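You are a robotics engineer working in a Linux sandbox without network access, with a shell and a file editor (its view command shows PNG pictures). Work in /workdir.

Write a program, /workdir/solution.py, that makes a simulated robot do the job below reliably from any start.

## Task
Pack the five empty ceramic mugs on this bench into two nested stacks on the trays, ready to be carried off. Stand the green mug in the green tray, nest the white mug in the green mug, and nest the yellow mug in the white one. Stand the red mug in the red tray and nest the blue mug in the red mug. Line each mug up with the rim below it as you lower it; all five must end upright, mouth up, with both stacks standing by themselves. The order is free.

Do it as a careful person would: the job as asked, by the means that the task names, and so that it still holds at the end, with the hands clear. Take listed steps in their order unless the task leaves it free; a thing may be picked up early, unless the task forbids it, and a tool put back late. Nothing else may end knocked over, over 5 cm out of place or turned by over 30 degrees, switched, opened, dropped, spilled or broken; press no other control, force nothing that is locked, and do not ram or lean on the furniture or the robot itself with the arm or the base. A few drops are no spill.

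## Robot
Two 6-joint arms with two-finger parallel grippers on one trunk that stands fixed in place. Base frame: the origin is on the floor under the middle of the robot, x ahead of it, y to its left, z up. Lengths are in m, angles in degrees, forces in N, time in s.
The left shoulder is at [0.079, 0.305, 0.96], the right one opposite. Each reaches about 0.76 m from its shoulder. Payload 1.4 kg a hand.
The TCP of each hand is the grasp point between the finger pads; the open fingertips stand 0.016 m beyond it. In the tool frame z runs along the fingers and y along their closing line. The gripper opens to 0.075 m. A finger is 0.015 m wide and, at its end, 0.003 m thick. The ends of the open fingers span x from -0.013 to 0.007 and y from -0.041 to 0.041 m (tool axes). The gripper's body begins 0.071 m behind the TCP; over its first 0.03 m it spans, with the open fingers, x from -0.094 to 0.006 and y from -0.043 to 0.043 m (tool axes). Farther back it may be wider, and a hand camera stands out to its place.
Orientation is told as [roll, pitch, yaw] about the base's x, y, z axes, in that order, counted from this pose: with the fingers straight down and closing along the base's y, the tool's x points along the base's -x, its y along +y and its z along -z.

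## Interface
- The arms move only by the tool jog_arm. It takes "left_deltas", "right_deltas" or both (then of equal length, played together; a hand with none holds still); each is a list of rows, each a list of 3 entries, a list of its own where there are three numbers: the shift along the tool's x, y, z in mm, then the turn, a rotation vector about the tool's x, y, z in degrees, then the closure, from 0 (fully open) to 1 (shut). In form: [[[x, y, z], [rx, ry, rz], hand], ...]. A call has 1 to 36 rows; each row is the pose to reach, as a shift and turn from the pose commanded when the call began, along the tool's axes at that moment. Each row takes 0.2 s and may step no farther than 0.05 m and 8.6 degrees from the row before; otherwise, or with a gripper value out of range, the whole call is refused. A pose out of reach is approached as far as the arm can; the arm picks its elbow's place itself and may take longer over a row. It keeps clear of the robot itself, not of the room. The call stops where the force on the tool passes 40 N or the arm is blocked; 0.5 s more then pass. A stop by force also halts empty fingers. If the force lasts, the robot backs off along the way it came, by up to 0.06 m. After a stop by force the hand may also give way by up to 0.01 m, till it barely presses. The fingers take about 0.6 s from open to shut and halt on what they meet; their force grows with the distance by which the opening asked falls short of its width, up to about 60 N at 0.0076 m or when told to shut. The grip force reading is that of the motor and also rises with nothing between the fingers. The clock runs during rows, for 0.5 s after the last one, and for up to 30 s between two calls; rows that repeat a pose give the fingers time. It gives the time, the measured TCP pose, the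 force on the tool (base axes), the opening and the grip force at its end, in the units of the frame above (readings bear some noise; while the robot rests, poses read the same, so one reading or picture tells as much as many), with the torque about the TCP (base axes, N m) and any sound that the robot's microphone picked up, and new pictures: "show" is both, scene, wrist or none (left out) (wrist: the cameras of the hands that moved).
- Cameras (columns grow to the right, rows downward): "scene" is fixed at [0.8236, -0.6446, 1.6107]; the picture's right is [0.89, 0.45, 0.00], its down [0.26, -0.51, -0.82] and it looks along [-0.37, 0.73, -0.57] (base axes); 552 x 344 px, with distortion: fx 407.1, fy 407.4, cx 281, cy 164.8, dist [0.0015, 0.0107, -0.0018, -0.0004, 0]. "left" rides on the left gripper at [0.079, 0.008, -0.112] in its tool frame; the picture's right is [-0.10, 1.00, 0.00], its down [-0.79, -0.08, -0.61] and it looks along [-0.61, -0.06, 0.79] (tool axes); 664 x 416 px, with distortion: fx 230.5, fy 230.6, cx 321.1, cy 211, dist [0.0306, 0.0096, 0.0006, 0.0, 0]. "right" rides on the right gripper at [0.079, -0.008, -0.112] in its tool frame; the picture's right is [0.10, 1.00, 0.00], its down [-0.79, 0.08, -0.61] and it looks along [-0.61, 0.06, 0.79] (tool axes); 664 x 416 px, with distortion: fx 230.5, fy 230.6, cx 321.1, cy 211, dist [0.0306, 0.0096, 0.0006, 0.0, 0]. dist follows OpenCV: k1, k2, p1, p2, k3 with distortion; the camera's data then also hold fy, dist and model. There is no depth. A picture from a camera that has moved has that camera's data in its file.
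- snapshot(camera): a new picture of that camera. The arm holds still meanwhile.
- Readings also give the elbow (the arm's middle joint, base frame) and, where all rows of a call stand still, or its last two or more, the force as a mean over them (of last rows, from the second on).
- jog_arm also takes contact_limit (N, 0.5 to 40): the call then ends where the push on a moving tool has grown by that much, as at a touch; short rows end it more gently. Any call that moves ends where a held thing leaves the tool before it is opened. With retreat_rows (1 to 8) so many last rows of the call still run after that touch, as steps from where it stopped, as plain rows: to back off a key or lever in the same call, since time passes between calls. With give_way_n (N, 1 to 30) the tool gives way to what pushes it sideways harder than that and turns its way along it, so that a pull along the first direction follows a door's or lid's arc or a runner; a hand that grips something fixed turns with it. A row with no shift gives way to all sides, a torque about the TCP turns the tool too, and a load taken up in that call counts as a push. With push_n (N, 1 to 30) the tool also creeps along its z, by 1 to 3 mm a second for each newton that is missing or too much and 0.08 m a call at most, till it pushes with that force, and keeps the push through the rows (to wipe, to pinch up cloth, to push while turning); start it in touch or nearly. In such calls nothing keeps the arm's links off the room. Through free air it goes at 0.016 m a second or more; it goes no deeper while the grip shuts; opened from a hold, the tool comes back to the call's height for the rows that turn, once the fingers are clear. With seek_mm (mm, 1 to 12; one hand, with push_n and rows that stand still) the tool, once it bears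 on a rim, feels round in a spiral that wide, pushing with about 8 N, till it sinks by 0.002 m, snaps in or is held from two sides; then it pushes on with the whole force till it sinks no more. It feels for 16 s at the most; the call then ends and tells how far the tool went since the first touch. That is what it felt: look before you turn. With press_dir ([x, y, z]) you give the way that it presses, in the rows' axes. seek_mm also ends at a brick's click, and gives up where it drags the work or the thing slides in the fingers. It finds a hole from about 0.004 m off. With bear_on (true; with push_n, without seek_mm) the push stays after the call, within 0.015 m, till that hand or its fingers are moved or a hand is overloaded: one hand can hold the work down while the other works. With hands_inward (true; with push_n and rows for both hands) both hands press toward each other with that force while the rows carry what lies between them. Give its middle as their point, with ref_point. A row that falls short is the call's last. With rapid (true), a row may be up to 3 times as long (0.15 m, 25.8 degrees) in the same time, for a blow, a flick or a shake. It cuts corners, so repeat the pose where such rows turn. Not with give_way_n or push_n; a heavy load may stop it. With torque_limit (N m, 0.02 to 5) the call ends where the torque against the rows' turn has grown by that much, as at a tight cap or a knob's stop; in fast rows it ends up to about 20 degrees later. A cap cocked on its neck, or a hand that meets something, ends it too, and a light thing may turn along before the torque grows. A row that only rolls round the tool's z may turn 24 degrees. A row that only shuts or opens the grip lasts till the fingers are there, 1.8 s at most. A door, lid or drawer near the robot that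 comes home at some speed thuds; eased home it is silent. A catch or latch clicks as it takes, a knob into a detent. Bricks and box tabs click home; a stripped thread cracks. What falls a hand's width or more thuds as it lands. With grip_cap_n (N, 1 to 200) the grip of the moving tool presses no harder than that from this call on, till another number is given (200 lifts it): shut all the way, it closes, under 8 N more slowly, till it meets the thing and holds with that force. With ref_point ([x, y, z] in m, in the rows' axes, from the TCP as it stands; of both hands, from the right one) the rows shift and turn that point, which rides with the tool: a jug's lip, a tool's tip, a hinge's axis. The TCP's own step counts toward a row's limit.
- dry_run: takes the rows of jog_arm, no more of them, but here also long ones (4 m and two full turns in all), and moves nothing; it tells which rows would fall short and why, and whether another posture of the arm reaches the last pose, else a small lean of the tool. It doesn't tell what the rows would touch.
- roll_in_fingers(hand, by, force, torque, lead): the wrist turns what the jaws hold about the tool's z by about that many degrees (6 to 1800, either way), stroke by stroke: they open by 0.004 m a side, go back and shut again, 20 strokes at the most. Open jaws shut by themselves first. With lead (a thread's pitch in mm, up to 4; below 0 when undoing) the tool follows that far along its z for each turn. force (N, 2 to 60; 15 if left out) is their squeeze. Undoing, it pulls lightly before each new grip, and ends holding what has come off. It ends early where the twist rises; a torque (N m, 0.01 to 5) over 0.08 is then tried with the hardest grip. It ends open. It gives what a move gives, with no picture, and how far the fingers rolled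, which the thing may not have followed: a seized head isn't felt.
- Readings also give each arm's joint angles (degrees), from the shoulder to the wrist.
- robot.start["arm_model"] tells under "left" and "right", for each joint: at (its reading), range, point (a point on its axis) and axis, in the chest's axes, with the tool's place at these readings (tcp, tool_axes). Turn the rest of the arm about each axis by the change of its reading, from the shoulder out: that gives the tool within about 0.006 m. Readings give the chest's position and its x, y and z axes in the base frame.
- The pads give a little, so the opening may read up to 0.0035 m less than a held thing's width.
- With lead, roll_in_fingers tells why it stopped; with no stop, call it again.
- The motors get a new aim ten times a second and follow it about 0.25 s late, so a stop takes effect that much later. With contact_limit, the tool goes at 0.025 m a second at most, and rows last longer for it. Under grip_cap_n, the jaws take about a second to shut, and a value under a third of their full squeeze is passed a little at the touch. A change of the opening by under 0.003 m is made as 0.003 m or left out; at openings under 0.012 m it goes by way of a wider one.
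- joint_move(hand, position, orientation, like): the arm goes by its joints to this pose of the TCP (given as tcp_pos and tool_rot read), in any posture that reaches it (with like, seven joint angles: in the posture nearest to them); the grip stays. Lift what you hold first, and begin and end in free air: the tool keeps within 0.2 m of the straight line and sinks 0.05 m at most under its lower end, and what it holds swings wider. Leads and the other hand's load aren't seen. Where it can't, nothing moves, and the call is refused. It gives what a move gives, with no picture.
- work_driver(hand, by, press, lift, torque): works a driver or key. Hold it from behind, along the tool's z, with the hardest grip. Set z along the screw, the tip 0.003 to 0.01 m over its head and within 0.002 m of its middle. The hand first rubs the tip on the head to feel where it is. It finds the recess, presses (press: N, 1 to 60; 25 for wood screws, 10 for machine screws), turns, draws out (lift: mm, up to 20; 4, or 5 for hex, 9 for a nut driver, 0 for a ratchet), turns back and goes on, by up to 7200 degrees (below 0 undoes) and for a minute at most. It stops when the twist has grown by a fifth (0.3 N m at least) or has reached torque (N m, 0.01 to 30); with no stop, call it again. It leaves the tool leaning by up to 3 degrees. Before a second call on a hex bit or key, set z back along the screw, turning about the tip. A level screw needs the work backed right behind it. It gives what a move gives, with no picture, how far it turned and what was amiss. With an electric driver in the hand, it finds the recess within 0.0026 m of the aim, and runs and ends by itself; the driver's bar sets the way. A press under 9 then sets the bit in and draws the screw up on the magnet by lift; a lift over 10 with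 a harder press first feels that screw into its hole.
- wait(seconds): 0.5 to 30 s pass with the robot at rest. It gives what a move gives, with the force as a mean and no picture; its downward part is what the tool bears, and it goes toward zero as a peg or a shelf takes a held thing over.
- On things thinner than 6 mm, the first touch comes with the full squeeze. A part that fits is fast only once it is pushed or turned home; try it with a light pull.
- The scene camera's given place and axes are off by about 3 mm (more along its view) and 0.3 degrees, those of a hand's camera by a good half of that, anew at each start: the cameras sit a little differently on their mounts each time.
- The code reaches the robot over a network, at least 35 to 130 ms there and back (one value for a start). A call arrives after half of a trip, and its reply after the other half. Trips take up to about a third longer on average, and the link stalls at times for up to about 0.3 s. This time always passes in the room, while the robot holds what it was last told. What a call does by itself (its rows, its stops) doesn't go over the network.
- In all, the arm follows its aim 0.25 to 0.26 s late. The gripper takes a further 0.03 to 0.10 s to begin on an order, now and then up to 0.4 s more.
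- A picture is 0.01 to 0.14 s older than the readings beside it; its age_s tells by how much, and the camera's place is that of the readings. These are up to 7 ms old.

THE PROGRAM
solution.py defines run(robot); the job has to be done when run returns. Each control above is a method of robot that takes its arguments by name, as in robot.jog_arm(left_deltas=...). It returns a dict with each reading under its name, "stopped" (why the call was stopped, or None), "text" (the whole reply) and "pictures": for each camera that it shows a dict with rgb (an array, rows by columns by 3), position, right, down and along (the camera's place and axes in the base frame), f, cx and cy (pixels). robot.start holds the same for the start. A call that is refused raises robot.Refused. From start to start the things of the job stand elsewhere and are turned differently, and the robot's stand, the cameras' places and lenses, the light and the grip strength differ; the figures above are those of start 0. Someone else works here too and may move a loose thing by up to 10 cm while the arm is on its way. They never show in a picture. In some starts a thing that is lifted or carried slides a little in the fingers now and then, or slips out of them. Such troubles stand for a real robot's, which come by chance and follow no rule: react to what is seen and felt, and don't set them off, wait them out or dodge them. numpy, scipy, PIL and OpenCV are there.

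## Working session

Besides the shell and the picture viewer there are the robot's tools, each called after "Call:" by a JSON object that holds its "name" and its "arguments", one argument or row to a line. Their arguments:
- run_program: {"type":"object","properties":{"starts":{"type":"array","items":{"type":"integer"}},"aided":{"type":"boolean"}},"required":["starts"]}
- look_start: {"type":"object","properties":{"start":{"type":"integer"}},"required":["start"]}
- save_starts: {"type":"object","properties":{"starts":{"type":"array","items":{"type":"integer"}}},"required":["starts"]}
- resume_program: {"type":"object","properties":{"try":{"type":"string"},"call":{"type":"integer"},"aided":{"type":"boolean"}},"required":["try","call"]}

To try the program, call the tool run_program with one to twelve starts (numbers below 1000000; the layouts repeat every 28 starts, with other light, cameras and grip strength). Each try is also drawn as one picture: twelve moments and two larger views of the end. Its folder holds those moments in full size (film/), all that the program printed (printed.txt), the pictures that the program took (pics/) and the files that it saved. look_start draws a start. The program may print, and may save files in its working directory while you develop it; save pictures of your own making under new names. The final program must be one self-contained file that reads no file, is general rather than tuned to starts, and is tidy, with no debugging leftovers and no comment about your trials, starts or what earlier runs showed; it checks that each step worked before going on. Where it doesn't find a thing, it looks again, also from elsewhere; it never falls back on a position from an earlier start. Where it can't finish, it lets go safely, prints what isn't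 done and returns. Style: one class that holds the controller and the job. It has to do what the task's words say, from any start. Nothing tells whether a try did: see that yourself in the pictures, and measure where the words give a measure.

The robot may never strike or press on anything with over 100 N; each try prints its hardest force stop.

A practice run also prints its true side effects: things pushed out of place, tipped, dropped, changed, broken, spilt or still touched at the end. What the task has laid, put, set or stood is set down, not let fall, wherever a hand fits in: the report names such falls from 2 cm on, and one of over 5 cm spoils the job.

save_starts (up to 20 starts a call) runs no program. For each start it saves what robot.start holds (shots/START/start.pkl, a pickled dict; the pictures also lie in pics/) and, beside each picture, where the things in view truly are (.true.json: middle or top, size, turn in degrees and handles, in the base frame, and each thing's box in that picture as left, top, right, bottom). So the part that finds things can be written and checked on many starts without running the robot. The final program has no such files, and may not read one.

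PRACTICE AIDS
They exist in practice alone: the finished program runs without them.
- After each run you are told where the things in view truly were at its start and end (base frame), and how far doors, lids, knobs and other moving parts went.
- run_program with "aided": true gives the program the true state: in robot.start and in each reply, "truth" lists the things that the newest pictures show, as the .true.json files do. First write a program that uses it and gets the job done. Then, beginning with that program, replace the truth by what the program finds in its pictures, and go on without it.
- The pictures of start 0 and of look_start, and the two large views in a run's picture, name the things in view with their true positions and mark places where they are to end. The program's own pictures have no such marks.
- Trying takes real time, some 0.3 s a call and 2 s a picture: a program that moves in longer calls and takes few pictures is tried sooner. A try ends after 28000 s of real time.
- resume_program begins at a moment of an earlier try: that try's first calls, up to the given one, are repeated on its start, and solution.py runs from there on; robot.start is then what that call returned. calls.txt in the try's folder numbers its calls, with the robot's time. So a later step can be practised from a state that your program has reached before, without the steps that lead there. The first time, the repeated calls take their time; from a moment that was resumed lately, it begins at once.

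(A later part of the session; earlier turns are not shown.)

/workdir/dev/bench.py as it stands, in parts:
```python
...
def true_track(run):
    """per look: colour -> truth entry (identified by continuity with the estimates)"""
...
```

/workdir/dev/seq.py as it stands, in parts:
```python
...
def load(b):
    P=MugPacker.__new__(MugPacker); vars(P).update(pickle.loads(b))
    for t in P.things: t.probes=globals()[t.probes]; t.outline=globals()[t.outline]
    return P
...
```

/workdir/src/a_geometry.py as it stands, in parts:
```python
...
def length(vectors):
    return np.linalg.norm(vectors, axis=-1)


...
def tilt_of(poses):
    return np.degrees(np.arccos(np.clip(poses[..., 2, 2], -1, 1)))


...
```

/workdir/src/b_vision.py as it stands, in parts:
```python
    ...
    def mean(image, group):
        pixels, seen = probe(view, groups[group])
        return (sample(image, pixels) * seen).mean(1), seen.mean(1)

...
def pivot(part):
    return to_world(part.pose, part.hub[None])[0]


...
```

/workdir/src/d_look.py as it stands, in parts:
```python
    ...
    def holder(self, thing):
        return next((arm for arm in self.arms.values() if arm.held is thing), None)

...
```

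```bash
cd /workdir && cat src/d_look*
```

```text
    # ------------------------------------------------------------ looking

    def view(self, camera):
        """A new picture, with the camera where it is believed to be and the robot masked out."""
        view = make_view(self.robot.snapshot(camera=camera)['pictures'][camera])
        view.arm = self.arms.get(camera)
        if view.arm:
            view.mount = np.linalg.inv(self.reading(view.arm)) @ view.pose
            view.pose = self.hand(view.arm) @ view.mount
            change = ramp(abs(self.joints(view.arm) - view.arm.seen_at).max(), -15, 50)
            view.leeway = np.hypot(view.arm.doubt, change * leeway(0.005, 0.005, 1.2, 1.2))
        elif self.scene_pose is None:
            view.leeway = leeway(0.003, 0.003, 0.3, 0.3)
        else:
            view.pose, view.leeway = self.scene_pose, leeway(1e-5)
        ball = unit(np.array([way for way in product((-1, 0, 1), repeat=3) if any(way)], float))
        for arm in self.arms.values():
            hand = self.hand(arm)
            for finger in finger_corners(self.width(arm), FINGER):
                cover(view, to_world(hand, finger[:2].reshape(-1, 3)))
                cover(view, to_world(hand, finger[1:].reshape(-1, 3)))
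            cover(view, to_world(hand, PALM))
            for start, end, radius in rods(arm, self.joints(arm)) if arm is not view.arm else ():
                cover(view, np.vstack([start + radius * ball, end + radius * ball]))
        return view

    def hidden(self, view, points, thing):
        """Which of a thing's points the other things hide from a camera."""
        sight = (origin(view.pose) - points)[..., None, :]
        ways = np.minimum(np.geomspace(0.001, 0.5, 28), length(sight))[..., None]
        return self.gaps(points[..., None, :] + ways * unit(sight), [thing.name]).min(-1) < -0.001

    def known(self):
        return [thing for thing in self.things if thing.pose is not None]

    def holder(self, thing):
        return next((arm for arm in self.arms.values() if arm.held is thing), None)

    def stands(self, mug):
        """Whether a mug stands level on the bench or in a tray."""
        return not self.holder(mug) and tilt_of(mug.pose) < 0.1 and origin(mug.pose)[2] < BENCH + 0.01

    def freedom(self, thing, way):
        """The leeway of a thing that may have moved by about that far."""
        if not thing.is_mug:
            return leeway(way / 2, spin=300 * way)
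        if self.stands(thing):
            return leeway(way)
        return leeway(way, way / (8 if thing.placed else 1), 800 * way, 800 * way)

    def suggest(self, views, thing, poses, count=3):
        """The poses at which the colours speak for a thing more than where it is thought to be."""
        for view in views:
            discount(view, [other for other in self.known() if other is not thing])
        rivals = []
        for pose in likeliest(views, thing, poses, count, 0.15 if thing.is_mug else 0.4):
            if thing.pose is not None:
                way, angle = distance(pose @ frame(thing.hub), thing.pose @ frame(thing.hub))
                if way < 0.01 and angle < 7:
                    break
            rivals.append((thing, pose))
        return rivals

    def mishaps(self, thing):
        """Sets of poses that a thing may have got into: by a slide in the fingers, by being moved,
        or by tipping in the mug below."""
        arm = self.holder(thing)
        if arm:
            hand, (ahead, down) = self.hand(arm), grid(*[np.arange(-0.024, 0.025, 0.006)] * 2)
            return [tipped(thing.pose, origin(hand), np.arange(-48, 49, 4)[:, None] * hand[:3, 1],
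                           ahead[:, None] * hand[:3, 2] + down[:, None] * hand[:3, 0])]
        if not thing.is_mug:
            return [scatter(thing.pose, (0.121, 0.121), 0.012, np.arange(-20, 21, 10))]
        moves = scatter(thing.pose, (0.121, 0.121), 0.008)
        if origin(thing.pose)[2] < BENCH + 0.06:
            return [moves]
        return [moves, self.perches(upright(pivot(thing) - thing.hub, yaw_of(thing.pose)))]

    def perches(self, seated):
        """The poses in which a mug can lean in the mouth of another."""
        x, y = grid(*[np.arange(-60, 61, 6)] * 2)
        turns = np.stack([x, y, 0 * x], 1)[np.hypot(x, y) < 61]
        shifts = np.stack(grid((-0.005, 0, 0.005), (-0.005, 0, 0.005), (-0.005, 0)), 1)
        return tipped(seated, origin(seated) + MUG_HUB, turns, shifts)

    def weigh(self, views, rivals):
        """Fits all that is known to the pictures, and takes a rival pose for a thing wherever
        that makes the whole fit clearly better."""
        parts = views + self.things

        def state():
            return [dict(vars(part)) for part in parts]

        def restore(saved):
            for part, values in zip(parts, saved):
                vars(part).update(values)

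        start, changed = state(), set()
        best, outcome = fit_edges(views, self.known(), self.hidden), state()
        for thing, pose in rivals:
            restore(start)
            thing.pose = pose
            thing.leeway = self.freedom(thing, 0.008)
            trial, names = state(), changed | {thing.name}
            rating = fit_edges(views, self.known(), self.hidden) - 6 * len(names)
            if rating > best:
                best, start, changed, outcome = rating, trial, names, state()
        restore(outcome)

    def observe(self, views):
        """Brings all that is known up to date: the things, the arms' true postures and the grips."""
        rivals, before = [], {}
        for thing in self.known():
            arm = self.holder(thing)
            if arm:
                thing.pose = self.hand(arm) @ arm.grip
            near = min(length(origin(self.hand(arm)) - pivot(thing)) for arm in self.arms.values()) < 0.17
            drift = self.freedom(thing, 0.002 if near else 0.0004)
            thing.leeway = np.minimum(np.hypot(thing.leeway, drift), self.freedom(thing, 0.008))
            before[thing.name] = pivot(thing)
        for thing in self.known():
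            for poses in self.mishaps(thing):
                rivals += self.suggest(views, thing, poses)
        self.weigh(views, rivals)
        for view in views[1:]:
            self.calibrate(view)
        for mug in self.mugs.values():
            arm = self.holder(mug)
            if arm:
                arm.grip = np.linalg.inv(self.hand(arm)) @ mug.pose
            elif mug.pose is not None and length(pivot(mug) - before[mug.name]) > 0.015:
                mug.votes = 0.0
                self.find_handle(views, mug)

    def find_handle(self, views, mug):
        """Spins a mug about its own axis to where this and earlier pictures show its handle."""
        votes = 0.6 * mug.votes + sum(handle_votes(view, mug, self.hidden) for view in views)
        best = sum(np.roll(votes, k) * (4 - abs(k)) for k in range(-3, 4)).argmax()
        mug.pose, mug.votes = mug.pose @ upright(np.zeros(3), SPINS[best]), np.roll(votes, -best)

    def calibrate(self, view):
        """Takes the place of a hand's camera, as its picture tells it, for the arm's true posture."""
        arm, seen = view.arm, view.pose @ np.linalg.inv(view.mount)
        for _ in range(2):
            poses = tool_pose(arm, self.joints(arm) + 0.01 * np.eye(7, 6))
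            misses = np.hstack([1000 * (origin(seen) - origin(poses)),
                                4 * turn_vector(seen[:3, :3] @ np.swapaxes(poses[:, :3, :3], 1, 2))])
            slopes = (misses[6] - misses[:6]).T / 0.01
            arm.bias = arm.bias + np.linalg.solve(slopes.T @ slopes + 0.5 * np.eye(6),
                                                  slopes.T @ misses[6] - 0.1 * arm.bias)
        arm.doubt, arm.seen_at = view.leeway, self.joints(arm)

    def look(self, mug, *arms):
        """Looks with the scene camera and these hands, above all at this mug."""
        views = [self.view(camera) for camera in ('scene', *(arm.name for arm in arms))]
        self.observe(views)
        if not self.holder(mug):
            self.find_handle(views, mug)

    def watch(self, arm, mug):
        """Brings an idle hand to where its camera sees a mug and its seat from the side."""
        azimuth, way, height = grid(np.arange(-120, 121, 10), (0.29, 0.35, 0.42, 0.5), (0.06, 0.1, 0.14))
        target = self.seat(mug) - 0.06 * toward(azimuth)
        eyes = self.seat(mug) - way[:, None] * toward(azimuth) + height[:, None] * UP
        poses = pitched(eyes, azimuth, 72 - np.degrees(height / way)) @ frame(-CAMERA)
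        sights = eyes + np.linspace(0, 1, 12)[:, None, None] * (target - eyes)
        sideways = np.maximum(abs(np.sin(np.radians(azimuth - yaw_of(mug.pose)))), 0.1)
        costs = (40 * way / sideways + 20 * height + self.effort(arm, poses)
                 + 400 * np.maximum(0.02 - self.gaps(sights).min(0), 0))
        costs[self.room(arm, poses) < 0.025] = np.inf
        if np.isfinite(costs).any():
            self.travel(arm, poses[costs.argmin()])

    def map_bench(self, views):
        """Finds the bench's front edge, and the corner of the machine that stands at its back left."""
        xs, ys = np.arange(0.25, 0.9, 0.01), np.arange(-0.5, 0.8, 0.01)
        x, y = grid(xs, ys)
        cells = np.stack([x, y, np.full_like(x, BENCH + 0.002)], 1).reshape(len(xs), len(ys), 3)
        taken = np.zeros(cells.shape[:2], bool)
        for tray in self.trays.values():
            taken |= (abs(to_local(tray.pose, cells)[..., :2]) < TRAY_HALF).all(-1)
        feet = np.array([origin(mug.pose) for mug in self.mugs.values()])
        between = (ys > feet[:, 1].min()) & (ys < feet[:, 1].max())
        rows, free = 0.1, 2.0 * taken - 0.3
        for view in views:
            pixels, seen = probe(view, cells)
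            seen &= ~taken & ~self.hidden(view, cells, Record(name='bench'))
            wood, light = sample(view.maps['wood'], pixels), sample(view.rgb, pixels)[..., 0]
            rows = rows + ((wood - 0.75) * seen)[:, between].sum(1)
            if view.arm and (seen * wood > 0.5).any():
                # The machine's glossy face mirrors the wood, but darkly.
                usual = np.median(light[seen * wood > 0.5])
                free += seen * (2 * wood * ramp(light / usual, 0.5, 0.7) - 1)
        self.front = min(xs[np.cumsum(rows).argmin()], feet[:, 0].min() - 0.06)
        free[xs < self.front + 0.05] = 1
        corners = free[::-1, ::-1].cumsum(0).cumsum(1)[::-1, ::-1]
        corners[:, ys < origin(self.trays['green'].pose)[1]] = np.inf
        row, column = np.unravel_index(corners.argmin(), corners.shape)
        self.machine = np.array([xs[row], ys[column]])
        x, y = grid(feet[:, 0].min() + np.array([0.01, 0.045, 0.08, 0.12, 0.16]),
                    np.arange(feet[:, 1].min(), feet[:, 1].max() + 0.01, 0.04))
        self.spots = np.stack([x, y, np.full_like(x, BENCH)], 1)

    def outlook(self, arm, azimuth=0):
        """A pose above the bench's front from which the hand's camera overlooks it."""
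        return pitched(arm.base * [1, 1, 0] + 0.29 * toward(azimuth) + (BENCH + 0.25) * UP, azimuth, 32)

    def overlook(self, swerve):
        """Pictures from all three cameras, with both hands raised and turned out by that much."""
        for arm in self.arms.values():
            goal = self.outlook(arm, swerve * np.sign(arm.base[1]))
            if self.spots is None:
                self.slide(arm, shifted(self.aim(arm), max(0, BENCH + 0.11 - origin(self.aim(arm))[2]) * UP), 0.03)
                self.slide(arm, goal, 0.026)
            else:
                self.travel(arm, goal)
        return [self.view(camera) for camera in ('scene', *self.arms)]

    def survey(self):
        """Finds all things and measures how the cameras truly stand."""
        for swerve in (0, 25, -25):
            scene, *wrists = views = self.overlook(swerve)
            for thing in self.things:
                thing.pose = None
                for _, thing.pose in self.suggest([scene], thing, self.anywhere(thing), 1):
                    thing.leeway = self.freedom(thing, 0.02)
            for view in wrists:
                register(view, self.known(), 7)
            self.weigh(views, [rival for thing in self.things
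                               for rival in self.suggest(views, thing, self.anywhere(thing))])
            if len(self.known()) == len(self.things):
                break
        else:
            raise RuntimeError('not to be seen: ' + self.missing())
        for view in wrists:
            self.calibrate(view)
        self.scene_pose = scene.pose
        self.map_bench(views)
        for mug in self.mugs.values():
            self.find_handle(views, mug)

    def anywhere(self, thing):
        if thing.is_mug:
            return scatter(frame([0.55, 0, BENCH]), (0.23, 0.7), 0.008)
        return scatter(frame([0.65, 0, BENCH]), (0.2, 0.45), 0.012, np.arange(-90, 90, 10))

    def missing(self):
        return ', '.join(thing.name for thing in self.things if thing.pose is None)

    def review(self):
        """Checks with both hands clear that every mug is where it is thought to be."""
        views = self.overlook(0)
        self.observe(views)
```

```bash
cd /workdir && cat src/e_job*; for f in dev/build.sh dev/hook_log.py dev/seq.py dev/par.sh; do echo "=== $f"; cat $f; done; ls dev runs
```

```text
    # ------------------------------------------------------------ handling

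    def rest(self, arm):
        if distance(self.aim(arm), self.outlook(arm))[0] > 0.04:
            self.travel(arm, self.outlook(arm))

    def tool_for(self, arm, pose, height=0.0):
        """The tool's pose that brings the held mug to a pose, or that high above it."""
        return shifted(pose, height * UP) @ np.linalg.inv(arm.grip)

    def draw_back(self, arm, mug, by_handle):
        self.set_fingers(arm, OPEN)
        arm.held = None
        self.slide(arm, self.doorways(arm, mug, self.aim(arm)[None], by_handle)[0][0], 0.01)

    def approach(self, mug):
        """Brings the open fingers round the mug, following it if it is moved; gives the plan."""
        for _ in range(5):
            plan = self.plan(mug)
            arm, expected = plan.arm, mug.pose
            self.rest(self.other(arm))
            self.travel(arm, self.doorways(arm, mug, (expected @ plan.grasp)[None], plan.by_handle)[0][0])
            self.look(mug, arm)
            way, angle = distance(expected, mug.pose)
            expected = mug.pose
            cost = self.effort(arm, (expected @ plan.grasp)[None], [mug.name])[0]
            if way > 0.012 or angle > 12 or not np.isfinite(cost):
                continue
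            self.reach(arm, expected @ plan.grasp)
            self.look(mug, arm)
            way, angle = distance(self.hand(arm), mug.pose @ plan.grasp)
            if way < 0.012 and angle < 15:
                if way > 0.004:
                    self.reach(arm, mug.pose @ plan.grasp)
                return plan
            self.draw_back(arm, mug, plan.by_handle)
        raise RuntimeError('the hand does not get to it')

    def lift(self, arm, height):
        poses = line(self.aim(arm), shifted(self.aim(arm), height * UP), 0.006)
        self.play(arm, solve(arm, poses), 1.0)

    def pick(self, mug, plan):
        arm = plan.arm
        self.set_fingers(arm, 0.0)
        least, most = (0.009, 0.017) if plan.by_handle else (0.002, 0.011)
        if not least < self.width(arm) < most:
            self.draw_back(arm, mug, plan.by_handle)
            raise RuntimeError('the fingers did not close on it')
        arm.held, arm.by_handle = mug, plan.by_handle
        arm.grip = np.linalg.inv(self.hand(arm)) @ mug.pose
        self.lift(arm, 0.025)
        self.look(mug, arm)

    def lower(self, arm, depth):
        """Lowers the held mug onto what lies that far below it, and lets that take its weight."""
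        self.slide(arm, shifted(self.aim(arm), -(depth + 0.002) * UP), 0.004)
        self.hold_still(arm, 7, 0.0)

    def let_go(self, arm):
        mug = arm.held
        self.draw_back(arm, mug, arm.by_handle)
        mug.leeway, mug.votes = self.freedom(mug, 0.005), 0.5 * np.exp(-0.5 * (SPINS / 20) ** 2)
        return mug

    def set_down(self, arm, goal):
        self.reach(arm, self.tool_for(arm, goal, 0.008))
        self.lower(arm, origin(self.hand(arm) @ arm.grip)[2] - origin(goal)[2] + 0.002)
        arm.held.pose = upright(origin(goal) * [1, 1, 0] + min(origin(goal)[2], BENCH + TRAY_FLOOR) * UP,
                                yaw_of(goal))
        self.look(self.let_go(arm), arm)

    def put_aside(self, arm):
        """Stands a held mug on a free spot of the bench, as upright as the hand can bring it."""
        mug = arm.held
        spots = np.vstack([origin(mug.pose) * [1, 1, 0] + BENCH * UP, self.spots])
        index, swerve, lean = grid(np.arange(len(spots)), (-25, 0, 25), np.arange(-30, 31, 6))
        swing = heading(spots[index] - arm.base) - heading(origin(mug.pose) - arm.base) + swerve
        goals = upright(spots[index] + FOOT_RADIUS * np.sin(np.radians(abs(lean)))[:, None] * UP,
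                        yaw_of(mug.pose) + swing) @ frame(axes=turn(arm.grip[1, :3], lean))
        costs = self.bench_costs(mug, goals) + (lean / 4) ** 2
        goals, costs = goals[np.isfinite(costs)], costs[np.isfinite(costs)]
        costs += self.grasp_costs(arm, mug, self.tool_for(arm, goals), arm.by_handle)
        if not np.isfinite(costs).any():
            raise RuntimeError('there is no free spot for it')
        self.travel(arm, self.tool_for(arm, goals[costs.argmin()], 0.025))
        self.set_down(arm, goals[costs.argmin()])

    def carry(self, arm, find_goal, height):
        """Brings the held mug above its goal, anew if it slides or the goal is moved on the way."""
        goal = find_goal()
        for _ in range(4):
            self.travel(arm, self.tool_for(arm, goal, height))
            self.look(arm.held, arm)
            goal = find_goal()
            way, angle = distance(shifted(goal, height * UP), arm.held.pose)
            if way < 0.02 and tilt_of(arm.held.pose) < 8:
                return goal
        raise RuntimeError('it does not hold still in the fingers')

    def bench_goal(self, arm, goal):
        if not np.isfinite(self.effort(arm, self.tool_for(arm, goal)[None], [arm.held.name]) +
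                           crowding(self.mug_room(arm.held, goal[None])))[0]:
            raise RuntimeError('it cannot be set down as planned')
        return goal

    def place_goal(self, arm):
        goals, costs = self.plan_placing(arm.held, np.linalg.inv(arm.grip)[None])
        if not np.isfinite(costs[0]):
            raise RuntimeError('it cannot be brought to its place as it is held')
        return goals[0]

    def misfit(self, mug):
        """How far a mug is beside and above its seat, and how much it leans."""
        miss = origin(mug.pose) - self.seat(mug)
        return length(miss[:2]), miss[2], tilt_of(mug.pose)

    def line_up(self, arm, yaw, nudge):
        """Hovers the held mug just above the rim below it, till the pictures show it centred."""
        mug = arm.held
        for gap in (0.01, 0.004, 0.004, 0.004, 0.004, 0.004):
            goal = upright(self.seat(mug) + nudge, yaw)
            if not np.isfinite(self.effort(arm, self.tool_for(arm, goal)[None], [mug.name]))[0]:
                raise RuntimeError('it has slid too far in the fingers')
            self.sink(arm, self.tool_for(arm, goal, SEAT_DEPTH + gap))
            self.look(mug, arm, self.other(arm))
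            miss = origin(mug.pose) - self.seat(mug) - nudge
            if length(miss[:2]) < 0.0012 and miss[2] < SEAT_DEPTH + 0.008 and tilt_of(mug.pose) < 2:
                break
        return miss[2]

    def nest(self, arm, yaw):
        mug, arms = arm.held, (arm, self.other(arm))
        self.watch(self.other(arm), mug)
        for nudge in (0, 0, 0.002, -0.002):
            self.lower(arm, self.line_up(arm, yaw, nudge * toward(yaw)))
            self.look(mug, *arms)
            beside, above, lean = self.misfit(mug)
            if beside < 0.0035 and above < 0.002 and lean < 4:
                self.look(self.let_go(arm), *arms)
                return
            self.lift(arm, 0.025)
            self.look(mug, *arms)
        raise RuntimeError('it does not sink into the mug below')

    def in_place(self, mug):
        if mug.level:
            beside, above, lean = self.misfit(mug)
            return beside < 0.0045 and abs(above) < 0.004 and lean < 5
        return (abs(to_local(mug.below.pose, origin(mug.pose))[:2]) < TRAY_HALF - FOOT_RADIUS).all()

    # ------------------------------------------------------------ the job

    def advance(self, mug):
        """Carries a mug once: into its place, or to where it offers its handle."""
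        plan = self.approach(mug)
        arm = plan.arm
        self.pick(mug, plan)
        if not plan.by_handle:
            self.set_down(arm, self.carry(arm, lambda: self.bench_goal(arm, plan.goal), 0.025))
            mug.turns += 1
            return
        goal = self.carry(arm, lambda: self.place_goal(arm), 0.03 if mug.level else 0.045)
        if mug.level:
            self.nest(arm, yaw_of(goal))
        else:
            self.set_down(arm, goal)
        mug.placed = self.in_place(mug)

    def recover(self):
        """Empties both hands after a step has failed, and looks where everything is."""
        for arm in self.arms.values():
            if arm.held and self.width(arm) < 0.002:
                mug, arm.load = arm.held, 0.0
                mug.pose = upright(origin(mug.pose) * [1, 1, 0] + BENCH * UP, yaw_of(mug.pose))
                self.draw_back(arm, mug, False)
                mug.pose = None
            elif arm.held:
                self.lift(arm, 0.02)
                self.look(arm.held, arm)
                self.put_aside(arm)
            elif arm.opening != OPEN:
                self.set_fingers(arm, OPEN)
        self.review()

    def next_mug(self):
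        """The lowest mug of a stack that is not in its place; one that has failed less comes first."""
        lowest = [[colour for colour in STACKS[name] if not self.mugs[colour].placed][:1]
                  for name in ('right', 'left')]
        return min((self.mugs[colour] for colour in sum(lowest, [])),
                   key=lambda mug: mug.failures, default=None)

    def run(self):
        self.survey()
        failed = False
        for _ in range(24):
            mug = None
            try:
                if failed:
                    self.recover()
                failed, mug = False, self.next_mug()
                if mug:
                    self.advance(mug)
                    continue
                self.review()
                if not self.next_mug():
                    return
            except RuntimeError as trouble:
                print('Trying again:', trouble)
                failed = True
                if mug:
                    mug.failures += 1
                self.troubles = getattr(self, 'troubles', 0) + 1
                if self.troubles > 2:
                    raise


def run(robot):
    MugPacker(robot).run()
=== dev/build.sh
cd /workdir; cat src/a_geometry.py <(printf '\n\n') src/b_vision.py <(printf '\n\n') src/c_packer.py src/d_look.py src/e_job.py $1 > solution.py; python3 -c "import ast;ast.parse(open('solution.py').read())"
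=== dev/hook_log.py


# ---- development logging
import pickle,copy,traceback,time as _t
np.set_printoptions(precision=1,suppress=True,linewidth=200)
LOG=open('log.txt','w'); LOOKS=[]; STATE=Record(n=0,reps=[],depth=0,pics=0)
def say(*a): print(*a,file=LOG,flush=True)
class Spy:
    def __init__(s,r): s.r=r; s.start=r.start; s.Refused=r.Refused
    def __getattr__(s,k):
        def call(**kw):
            rep=getattr(s.r,k)(**kw); STATE.n+=1; STATE.clock=rep.get('clock')
            if k=='snapshot': STATE.reps.append((STATE.n,kw['camera'],{**rep,'_readings':{a:b for a,b in STATE.P.readings.items() if a not in('pictures','text','truth')},'pictures':{c:{a:b for a,b in p.items() if a!='rgb'} for c,p in rep['pictures'].items()}}))
            if rep.get('stopped'): say('   STOP',STATE.n,rep['stopped'])
            return rep
        return call
def true_mugs(reps):
    return [t for n,c,r in reps for t in r.get('truth',[]) if t['name']=='mug']
def wrap_method(name,brief=None):
    f=getattr(MugPacker,name)
    def g(self,*a,**k):
        say(f'{STATE.n:3} '+' '*STATE.depth+name,brief(self,*a) if brief else ''); STATE.depth+=1
        try: return f(self,*a,**k)
        except RuntimeError as e: say('    '+' '*STATE.depth+'! '+name,e); raise
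        finally: STATE.depth-=1
    setattr(MugPacker,name,g)
def wrap_look(name):
    f=getattr(MugPacker,name)
    def g(self,*a,**k):
        before=pickle.dumps({k:v for k,v in plain(self).items()}); STATE.reps=[]; old={c:m.pose for c,m in self.mugs.items()}; t=_t.process_time()
        try: return f(self,*a,**k)
        finally:
            args=[getattr(x,'name',None) or getattr(x,'colour',None) or x for x in a]
            LOOKS.append(dict(name=name,args=args,before=before,after=pickle.dumps(plain(self)),reps=STATE.reps))
            s=f'{STATE.n:3} '+' '*STATE.depth+f'{name}#{len(LOOKS)-1} {_t.process_time()-t:.0f}s'
            for c,m in self.mugs.items():
                if m.pose is not None and old[c] is not None:
                    w,an=distance(old[c],m.pose)
                    if w>.003 or an>5: s+=f' {c}~{1000*w:.0f}mm/{an:.0f}°'
            for arm in self.arms.values():
                if arm.held: m=arm.held; s+=f' held w{1000*self.width(arm):.1f} tilt{tilt_of(m.pose):.1f} z{1000*(origin(m.pose)[2]-BENCH):.0f} e{m.edges:.0f} pitch{180-tilt_of(np.linalg.inv(arm.grip)):.0f}'
            for m in self.mugs.values():
                if m.level and not m.placed and m.pose is not None and m.below.pose is not None and length(origin(m.pose)-self.seat(m))<.05: s+=f' {m.colour}-seat {1000*(origin(m.pose)-self.seat(m))} t{tilt_of(m.pose):.1f}'
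            say(s)
    setattr(MugPacker,name,g)
def plain(self):
    D={k:v for k,v in vars(self).items() if k not in('robot','readings') and not callable(v)}
    D['readings']={k:v for k,v in self.readings.items() if k not in('pictures','text','truth')}
    keep={}
    for t in [*self.mugs.values(),*self.trays.values()]: keep[id(t)]=t.probes; t.probes=t.probes.__name__
    D=copy.deepcopy(D)
    for t in [*self.mugs.values(),*self.trays.values()]: t.probes=keep[id(t)]
    return D
for n in('look','survey','review'): wrap_look(n)
wrap_method('advance',lambda s,m:m.colour)
wrap_method('pick',lambda s,m,p:f"{p.arm.name} {'handle' if p.by_handle else 'rim'} pitch {180-tilt_of(p.grasp):.0f} at {origin(m.pose)[:2]*100} yaw {yaw_of(m.pose):.0f} to {origin(p.goal)[:2]*100} yaw {yaw_of(p.goal):.0f}")
for n in('set_down','put_aside','nest','lower','let_go','watch','recover','stand_up','put_back'):
    if hasattr(MugPacker,n): wrap_method(n)
def run(robot):
    t=_t.time()
    STATE.P=MugPacker(Spy(robot))
    try: STATE.P.run()
    except Exception: say(traceback.format_exc()[-700:]); print(traceback.format_exc()[-150:])
    finally: say('end',STATE.n,STATE.clock,f'{_t.time()-t:.0f}s'); pickle.dump(LOOKS,open('looks.pkl','wb'))
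=== dev/seq.py
"""sequential replay of a run's looks with the present estimator"""
import sys; sys.path.insert(0,'/workdir/dev')
from bench import *
import copy
def fresh(run):
    B,L=state(run,0); P=B
    for a in P.arms.values():
        a.doubt,a.seen_at=leeway(.012,.012,3,3),a.command
    for t in P.trays.values(): vars(t).update(name=t.colour+' tray',is_mug=False,outline=tray_outline,hub=np.zeros(3),pose=None)
    for t in P.mugs.values(): vars(t).update(name=t.colour+' mug',is_mug=True,outline=mug_outline,hub=MUG_HUB,pose=None,votes=0.)
    P.things=[*P.trays.values(),*P.mugs.values()]
    return P
def carry_over(P,run,k):
    """emulates what the job did between look k-1 and look k"""
    A,_=state(run,k-1,'after'); B,L=state(run,k); P.readings=dict(B.readings)
    for n,a in P.arms.items():
        b,o=B.arms[n],A.arms[n]
        if b.held and not a.held:
            m=a.held=P.mugs[b.held.colour]; hand=A.mugs[m.colour].pose@np.linalg.inv(b.grip)
            a.grip=np.linalg.inv(tool_pose(a,solve(a,hand)-b.bias+a.bias))@m.pose; a.by_handle=b.by_handle
        elif a.held and not b.held:
            m=a.held; a.held=None; bp=B.mugs[m.colour].pose
            if bp is None: m.pose=None; continue
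            if not np.allclose(bp,A.mugs[m.colour].pose):
                ap=A.mugs[m.colour].pose
                m.pose=upright(origin(bp)+(pivot(m)-to_world(ap,MUG_HUB[None])[0])*[1,1,0],yaw_of(bp)+yaw_of(m.pose)-yaw_of(ap))
            m.leeway,m.votes=P.freedom(m,.005),.5*np.exp(-.5*(SPINS/20)**2)
    for c,m in P.mugs.items():
        if B.mugs[c].placed and not m.placed and m.level and hasattr(P,'settle'): P.settle(m)
        m.placed=B.mugs[c].placed
def do(P,run,k):
    L=looks(run)[k]; P.robot=Rb(run,L['reps']); keep=[]
    def view(c):
        P.readings.update([r for r in P.robot.reps if r[1]==c][0][2].get('_readings',{})); v=MugPacker.view(P,c); keep.append(v); return v
    P.view=view; P.slide=P.travel=lambda *a,**k:None
    try: getattr(P,L['name'])(*[P.arms.get(a) or P.mugs.get(a) or a if isinstance(a,str) else a for a in L['args']])
    except RuntimeError as e: print(run,k,'raised',e)
    finally: del P.view,P.slide,P.travel,P.robot
    return keep,L
def dump(P):
    Q=copy.deepcopy(P)
    for t in Q.things: t.probes=t.probes.__name__; t.outline=t.outline.__name__
    return pickle.dumps(vars(Q))
def load(b):
    P=MugPacker.__new__(MugPacker); vars(P).update(pickle.loads(b))
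    for t in P.things: t.probes=globals()[t.probes]; t.outline=globals()[t.outline]
    return P
def mine(run,k,which=0): return load(pickle.load(open(f'/workdir/dev/seq/{run}.pkl','rb'))[k][which])
FITS=[]; _fit=fit_edges
def fit_edges(views,things,hidden):
    start={t.name:pivot(t) for t in things}; r=_fit(views,things,hidden)
    FITS.append((r,{t.name:(t.found,t.in_view,start[t.name],pivot(t),tilt_of(t.pose)) for t in things})); return r
import rp; rp.fit_edges=fit_edges
_weigh=MugPacker.weigh
def weigh(self,views,rivals): FITS.append([t.name for t,p in rivals]); _weigh(self,views,rivals)
MugPacker.weigh=weigh
if __name__=='__main__':
    os.makedirs('/workdir/dev/seq',exist_ok=True)
    for spec in sys.argv[1:]:
        run,*n=spec.split(':'); P=fresh(run); TT=true_track(run); s=[]; out=[]; t0=time.process_time()
        for k in range(min(len(TT),int(n[0]) if n else 999)):
            if k: carry_over(P,run,k)
            b=dump(P); FITS.clear(); V,L=do(P,run,k); out.append((b,dump(P),list(FITS)))
            r=report(run,k,P,L,TT[k])
            if r: s.append(f'#{k} '+' '.join(r))
        pickle.dump(out,open(f'/workdir/dev/seq/{run}.pkl','wb'))
        print(run,len(out),len(s),f'{(time.process_time()-t0)/len(out):.1f}s',' | '.join(s)[:420],flush=True)
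=== dev/par.sh
# par.sh script args... : two processes
s=$1; shift; printf '%s\n' "$@" | OMP_NUM_THREADS=1 OPENBLAS_NUM_THREADS=1 xargs -P 2 -n 1 python3 $s
dev:
base.py
bench.py
both.sh
build.sh
chroma.pkl
chroma.py
chroma2.py
crop.py
e1.py
e10.py
e2.py
e3.py
e4.py
e5.py
e6.py
e7.py
e8.py
e9.py
fit.pkl
hook_log.py
hook_survey.py
kin.py
lay.py
lyreach.py
m0.png
m18.png
m27.png
m9.png
maps.py
model.py
mont.py
nesterr.py
par.sh
prof.py
renest.py
rp.py
s.png
seq
seq.py
seq.txt
sheet.py
sim.py
stack.py
sv0.png
sv1.png
sv11.png
sv12.png
sv13.png
sv2.png
sv21.png
sv25.png
sv3.png
sv5.png
sv7.png
sv9.png
t.py
thandle.py
trev.py
trev2.py
trueposes.pkl
truthviews.py
tsurvey.py
vis0.py
z.png
z.py

runs:
003_start0
004_start6
005_start6
006_start6
007_start6
008_start6
009_start17
009_start27
009_start4
010_start23
010_start27
010_start32
010_start4
011_start27
012_start4
013_start4
014_start4
015_start0
015_start1
015_start11
015_start12
015_start13
015_start2
015_start21
015_start25
015_start3
015_start5
015_start7
015_start9
016_start1
016_start5
017_start1
017_start5
018_start0
018_start2
018_start4
018_start6
019_start10
019_start11
019_start12
019_start13
019_start14
019_start15
019_start3
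019_start7
019_start8
019_start9
```

```bash
cd /workdir && for f in dev/rp.py dev/bench.py dev/stack.py dev/lyreach.py; do echo "=== $f"; cat $f; done; cat dev/seq.txt | cut -c1-400; ps aux | grep "seq.py" | head
```

```text
=== dev/rp.py
"""replay of logged looks"""
import sys,time,pickle,glob
from PIL import Image
exec(''.join(open('/workdir/src/'+f).read()+'\n' for f in('a_geometry.py','b_vision.py','c_packer.py','d_look.py','e_job.py')))
np.set_printoptions(precision=1,suppress=True,linewidth=200)
_L={}
def looks(run):
    if run not in _L: _L[run]=pickle.load(open(f'/workdir/runs/{run}/looks.pkl','rb'))
    return _L[run]
class Rb:
    def __init__(s,run,reps): s.run=run; s.reps=list(reps)
    def snapshot(s,camera):
        k=[i for i,r in enumerate(s.reps) if r[1]==camera][0]; n,c,r=s.reps[k]
        if sum(r[1]==camera for r in s.reps)>1: s.reps.pop(k)
        order=[q[0] for L in looks(s.run) for q in L['reps']]
        f=[x for x in sorted(glob.glob(f'/workdir/runs/{s.run}/pics/*.png'),key=lambda x:int(x.split('/')[-1].split('_')[0])) if '/000_' not in x][order.index(n):]
        assert c in f[0].split('/')[-1]
        return {**r,'pictures':{c:{**r['pictures'][c],'rgb':np.array(Image.open(f[0]).convert('RGB'))}}}
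def state(run,k,which='before'):
    L=looks(run)[k]; P=MugPacker.__new__(MugPacker); vars(P).update(pickle.loads(L[which])); P.robot=Rb(run,L['reps'])
    for t in [*P.mugs.values(),*P.trays.values()]: t.probes=globals()[t.probes]
    return P,L
def replay(run,k,P=None):
    Q,L=state(run,k); P=P or Q; keep=[]; V=P.view
    def view(*a,**kw):
        P.readings.update([r for r in P.robot.reps if r[1]==a[0]][0][2].get('_readings',{})); v=V(*a,**kw); keep.append(v); return v
    P.view=view; P.slide=P.travel=lambda *a,**k:None
    getattr(P,L['name'])(*[P.arms.get(a) or P.mugs.get(a) or a if isinstance(a,str) else a for a in L['args']])
    return P,keep,L
def truth(L):
    out=[]
    for n,c,r in L['reps']:
        for t in r.get('truth',[]):
            if t['name']=='mug' and t not in out: out.append(t)
    return out
def true_of(L,m):
    mid=to_world(m.pose,np.array([[0,0,.0475]]))[0]; T=truth(L)
    if not T: return None,None
    M=[np.array(t['centre'])-.0188*toward(t['yaw']) for t in T]; i=np.argmin([length(x-mid) for x in M]); return M[i],T[i]
def tile(P,v,centre=None,half=.13,size=400,edges=()):
    if centre is None: s=1; M=np.array([[1.,0,0],[0,1,0]]); wh=v.rgb.shape[1::-1]
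    else:
        p=project(v,centre); s=size/2/(v.focal[0]*half/max(to_local(v.pose,centre)[2],.1)); up=unit(project(v,centre+.01*UP)-p)
        R=np.array([[-up[1],up[0]],[-up[0],-up[1]]])*s; M=np.c_[R,size/2-R@p]; wh=(size,size)
    im=cv2.warpAffine((v.rgb**.75*255).astype(np.uint8),M,wh,flags=cv2.INTER_CUBIC)
    m=cv2.warpAffine((v.free_depth<9).astype(np.uint8),M,wh); cv2.drawContours(im,cv2.findContours(m,cv2.RETR_LIST,cv2.CHAIN_APPROX_SIMPLE)[0],-1,(0,255,255),1)
    def dots(px,c,r=1):
        for q in px: cv2.circle(im,tuple(np.clip(M@[*q,1],-9e3,9e3).round().astype(int).tolist()),r if centre is not None else 0,c,-1)
    for g in P.mugs.values():
        if g.pose is None: continue
        dots(project(v,to_world(g.pose,HANDLE)),(255,128,0))
        pts,rates,off,cl=find_edges(v,g,2,P.hidden); px=project(v,pts); good=(cl>.5)&(abs(off)<1)
        dots(px[good],(0,255,0) if g.colour!='green' else (255,255,0)); dots(px[~good],(255,0,255))
    for t in P.trays.values():
        if t.pose is not None: dots(project(v,to_world(t.pose,WALL_POINTS)+TRAY_HEIGHT*UP),(255,255,255))
    return im
def sheet(tiles,cols,name='dev/s.png'):
    H=max(t.shape[0] for t in tiles); W=max(t.shape[1] for t in tiles); tiles=[np.pad(t,((0,H-t.shape[0]),(0,W-t.shape[1]),(0,0))) for t in tiles]; tiles+=[tiles[0]*0]*(-len(tiles)%cols)
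    Image.fromarray(np.vstack([np.hstack(tiles[j:j+cols]) for j in range(0,len(tiles),cols)])).save('/workdir/'+name)
if __name__=='__main__':
    # run colour half k k k
    run,col,half=sys.argv[1:4]; tiles=[]
    for k in map(int,sys.argv[4:]):
        P,V,L=replay(run,k)
        for v in V: tiles.append(tile(P,v,None if col=='-' else origin(P.mugs[col].pose)+(.01 if origin(P.mugs[col].pose)[2]>.95 else .05)*UP,float(half))); cv2.putText(tiles[-1],str(k),(4,18),0,.6,(255,255,255),2)
    sheet(tiles,4 if col!='-' else 2)
=== dev/bench.py
"""errors of logged looks against the truth"""
import sys; sys.path.insert(0,'/workdir/dev')
from rp import *
import os
COL=['green','white','yellow','red','blue']
_T={}
def true_track(run):
    """per look: colour -> truth entry (identified by continuity with the estimates)"""
    if run in _T: return _T[run]
    from scipy.optimize import linear_sum_assignment as lsa
    out=[]
    for k,L in enumerate(looks(run)):
        P,_=state(run,k,'after'); T=[]
        for n,c,r in L['reps'][-3:]:
            for t in r.get('truth',[]):
                if t['name']=='mug' and all(length(np.array(t['centre'])-u['centre'])>.01 for u in T): T.append(t)
        cs=[c for c in COL if P.mugs[c].pose is not None]
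        if not T or not cs: out.append({}); continue
        est=np.array([to_world(P.mugs[c].pose,np.array([[.0188,0,.0475]]))[0] for c in cs])
        D=length(est[:,None]-np.array([t['centre'] for t in T]))
        i,j=lsa(D); out.append({cs[a]:T[b] for a,b in zip(i,j) if D[a,b]<.13})
    _T[run]=out; return out
def true_mid(t):
    c=np.array(t['centre']); h=np.array(t['handles'][0])-c if t.get('handles') else None
    if t.get('tilt',0)<3 or h is None: return c-.0188*toward(t['yaw'])
    # handle point lies level with the centre in the mug's frame (about)
    return c-.0188*unit(h)
def errors(P,T):
    E={}
    for c,t in T.items():
        m=P.mugs[c]
        if m.pose is None: continue
        E[c]=(1000*(to_world(m.pose,np.array([[0,0,.0475]]))[0]-true_mid(t)),tilt_of(m.pose)-t.get('tilt',0),wrap(yaw_of(m.pose)-t['yaw']),t.get('tilt',0))
    return E
def report(run,k,P,L,T,lim=7):
    E=errors(P,T); bad=[]
    if not E: return bad
    med=np.median([e[0] for e in E.values()],0)
    for c,(d,dt,dy,t) in E.items():
        focus=L['name']!='look' or c==L['args'][0] or P.mugs[L['args'][0]].below is P.mugs[c]
        if length(d-med)>(lim if focus else 12) or abs(dt)>5 or (focus and abs(dy)>18): bad.append(f'{c[0]}{"*" if any(a.held is P.mugs[c] for a in P.arms.values()) else ""}:{length(d-med):.0f}mm t{dt:+.0f}({t}) y{dy:+.0f}')
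    return bad
RUNS=sorted(r for r in os.listdir('/workdir/runs') if os.path.exists(f'/workdir/runs/{r}/looks.pkl') and r>='017')
if __name__=='__main__':
    for run in sys.argv[1:] or RUNS:
        TT=true_track(run); s=[]
        for k,L in enumerate(looks(run)):
            P,_=state(run,k,'after'); b=report(run,k,P,L,TT[k])
            if b: s.append(f'#{k} '+' '.join(b))
        print(run,len(TT),len(s),' | '.join(s)[:520])
=== dev/stack.py
import sys; sys.path.insert(0,'dev')
from rp import *
run=sys.argv[1]; cols=sys.argv[2].split(',')
for k in map(int,sys.argv[3:]):
    P,L=state(run,k,'after'); s=f'{k:3}'
    base=None
    for c in cols:
        m=P.mugs[c]; M,T=true_of(L,m); mid=to_world(m.pose,np.array([[0,0,.0475]]))[0]
        if base is None: base=M*[1,1,0]+.88*UP
        s+=f' |{c[0]} true {1000*(M-base)} t{T.get("tilt",0)} {T.get("foot_top_z")} est {1000*(mid-base)} lean {np.degrees(m.pose[:2,2])}'
    print(s)
=== dev/lyreach.py
import sys; sys.path.insert(0,'/workdir/dev')
from seq import *
P=mine('019_start3',0,1); arm=P.arms['left']
for t in P.things: t.pose=None
P.machine=np.array([2.,2.]); P.front=.35
def lying(x,y,yaw,side): return upright([x,y,BENCH+.0383],yaw)@frame(axes=turn(Y,89.)@turn(UP,side*64.))@frame([0,0,-.0475])
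az,side,pitch=grid(np.arange(-180,180,10),(-1,1),np.arange(-10,61,10)); ok=abs(wrap(az+90*side))>=40
G=rim_grasp(az,side,pitch)[ok]; pitch=pitch[ok]
print('handle tip z',to_world(lying(.5,.3,0,1),HANDLE)[4,2]-BENCH)
print('yaw   ',' '.join(f'{y:4}' for y in range(-180,180,20)))
for x in (.42,.47,.52,.57,.62,.7,.78):
    row=[]
    for yaw in range(-180,180,20):
        m=lying(x,.305,yaw,1); T=m@G; D=shifted(T,.045*m[:3,2])
        c=P.effort(arm,T)+P.effort(arm,D); good=np.isfinite(c)&(pitch>=10)
        row.append(f'{pitch[good].min():2}/{min(9,int(c[good].min()/3))}' if good.any() else '  - ')
    print(f'{x:.2f}  ',' '.join(row))
019_start14 78 5 5.3s #52 y*:8mm t-2(22) y-1 | #74 w:12mm t+49(7) y+1 | #75 w:21mm t+43(1) y-0 | #76 w:20mm t+41(1) y-1 | #77 w:23mm t+49(1) y-2
019_start10 80 5 6.7s #65 y:8mm t+2(3) y+1 | #66 y*:8mm t+0(3) y-0 | #77 w:4mm t+9(18) y-1 | #78 w:4mm t+9(18) y+1 | #79 w:3mm t+7(18) y+1
019_start12 51 0 3.7s 
Traceback (most recent call last):
  File "/workdir/dev/seq.py", line 63, in <module>
    b=dump(P); FITS.clear(); V,L=do(P,run,k); out.append((b,dump(P),list(FITS)))
                                 ~~^^^^^^^^^
  File "/workdir/dev/seq.py", line 36, in do
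    try: getattr(P,L['name'])(*[P.arms.get(a) or P.mugs.get(a) or a if isinstance(a,str) else a for a in L['args']])
         ~~~~~~~~~~~~~~~~~~~~^^^^^^^^^^^^^^^^^^^^^^^^^^^^^^^^^^^^^^^^^^^^^^^^^^^^^^^^^^^^^^^^^^^^^^^^^^^^^^^^^^^^^^^
  File "<string>", line 1121, in look
  File "<string>", line 1100, in find_handle
  File "<string>", line 1100, in <genexpr>
  File "<string>", line 451, in handle_votes
ValueError: matmul: Input operand 0 does not have enough dimensions (has 0, gufunc core with signature (n?,k),(k,m?)->(n?,m?) requires 1)
019_start13 70 0 4.8s 
019_start3 68 1 4.9s #59 y*:7mm t-0(1) y-0
018_start2 70 1 4.1s #48 g:41mm t+0(0) y+67
agent     4648  0.0  0.1   5260  4148 ?        S    17:48   0:00 bash dev/par.sh dev/seq.py 019_start14 019_start10:80 019_start12 019_start13:70 019_start15 019_start3 018_start2:70 018_start4:70 019_start9 019_start11 018_start0:61 017_start1 019_start7 019_start8 017_start5 018_start6:33
agent     4651  0.0  0.0   3528  2396 ?        S    17:48   0:00 xargs -P 2 -n 1 python3 dev/seq.py
agent     4919  0.0  0.0   4320  2656 ?        S    18:11   0:00 grep seq.py
```

```bash
cd /workdir && cat > dev/stats.py <<'E'
import sys; sys.path.insert(0,'/workdir/dev')
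from seq import *
rows=[]; wins=[]
for f in sorted(glob.glob('dev/seq/*.pkl')):
    run=f.split('/')[-1][:-4]; D=pickle.load(open(f,'rb')); TT=true_track(run)
    for k,(b,a,F) in enumerate(D):
        if k==0: continue
        names=F[0]; base=F[1]; A=load(a); B=load(b)
        for t in A.things:
            if t.pose is None or t.name not in base[1]: continue
            fo,iv,st,pv,ti=base[1][t.name]
            changed=length(pv-pivot(t))>.004 or abs(ti-tilt_of(t.pose))>4
            held=A.holder(t) is not None
            rows.append((run,k,t.name,held,fo,iv,changed,names.count(t.name),t.found,t.in_view,length(pv-pivot(t))))
R=rows
for held in(False,True):
  for nm in('green mug','white mug','yellow mug','red mug','blue mug','green tray','red tray'):
    S=[r for r in R if r[2]==nm and r[3]==held]
    if not S: continue
    ok=np.array([r[4]/(r[5]+1e-9) for r in S if not r[6] and r[5]>12]); 
    print(nm,held,len(S),'ratio pct',np.percentile(ok,[1,5,20,50])*100,'rivals/look %.2f'%np.mean([r[7] for r in S]),'changed:',[f'{r[4]:.0f}/{r[5]}>{r[8]:.0f}/{r[9]}@{1000*r[10]:.0f}' for r in S if r[6]][:14])
E
OMP_NUM_THREADS=1 python3 dev/stats.py; cat dev/seq.txt | tail -n +14 | cut -c1-300
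```

```text
green mug False 388 ratio pct [19.6 22.8 34.  45.4] rivals/look 0.82 changed: ['17/70>27/73@42', '21/76>26/88@41']
white mug False 371 ratio pct [20.5 37.2 50.8 62.9] rivals/look 2.15 changed: ['59/159>87/145@2', '26/148>63/118@4', '27/91>30/80@7', '38/132>52/152@2', '19/68>32/70@6', '47/111>78/127@6']
yellow mug False 318 ratio pct [32.7 45.5 58.7 68.7] rivals/look 0.66 changed: ['37/168>126/195@20', '31/41>33/41@4', '44/173>125/175@9', '64/165>121/157@8', '52/157>109/162@11']
red mug False 387 ratio pct [11.4 21.9 30.5 42.9] rivals/look 0.50 changed: ['16/153>111/146@75', '3/138>111/139@72', '15/115>99/125@88']
blue mug False 366 ratio pct [49.2 62.6 69.2 75.6] rivals/look 1.22 changed: ['98/167>135/160@9', '2/124>53/65@72']
green tray False 411 ratio pct [33.8 46.9 56.4 65.8] rivals/look 0.12 changed: ['15/27>18/25@24', '13/30>20/29@25', '29/55>35/58@7']
red tray False 411 ratio pct [45.6 49.9 58.4 68.3] rivals/look 0.12 changed: ['17/34>25/32@15']
green mug True 23 ratio pct [42.6 46.2 52.4 56.7] rivals/look 2.35 changed: []
white mug True 40 ratio pct [48.8 53.8 59.6 64. ] rivals/look 2.23 changed: ['92/170>120/165@4']
yellow mug True 93 ratio pct [49.7 62.1 66.1 72. ] rivals/look 1.28 changed: ['17/186>106/156@30', '5/117>93/112@48']
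red mug True 24 ratio pct [56.6 56.8 63.1 73.6] rivals/look 1.00 changed: []
blue mug True 45 ratio pct [61.8 63.4 71.3 77.4] rivals/look 1.20 changed: ['57/135>72/136@7', '64/201>125/196@11']
  File "<string>", line 451, in handle_votes
ValueError: matmul: Input operand 0 does not have enough dimensions (has 0, gufunc core with signature (n?,k),(k,m?)->(n?,m?) requires 1)
019_start13 70 0 4.8s 
019_start3 68 1 4.9s #59 y*:7mm t-0(1) y-0
018_start2 70 1 4.1s #48 g:41mm t+0(0) y+67
```

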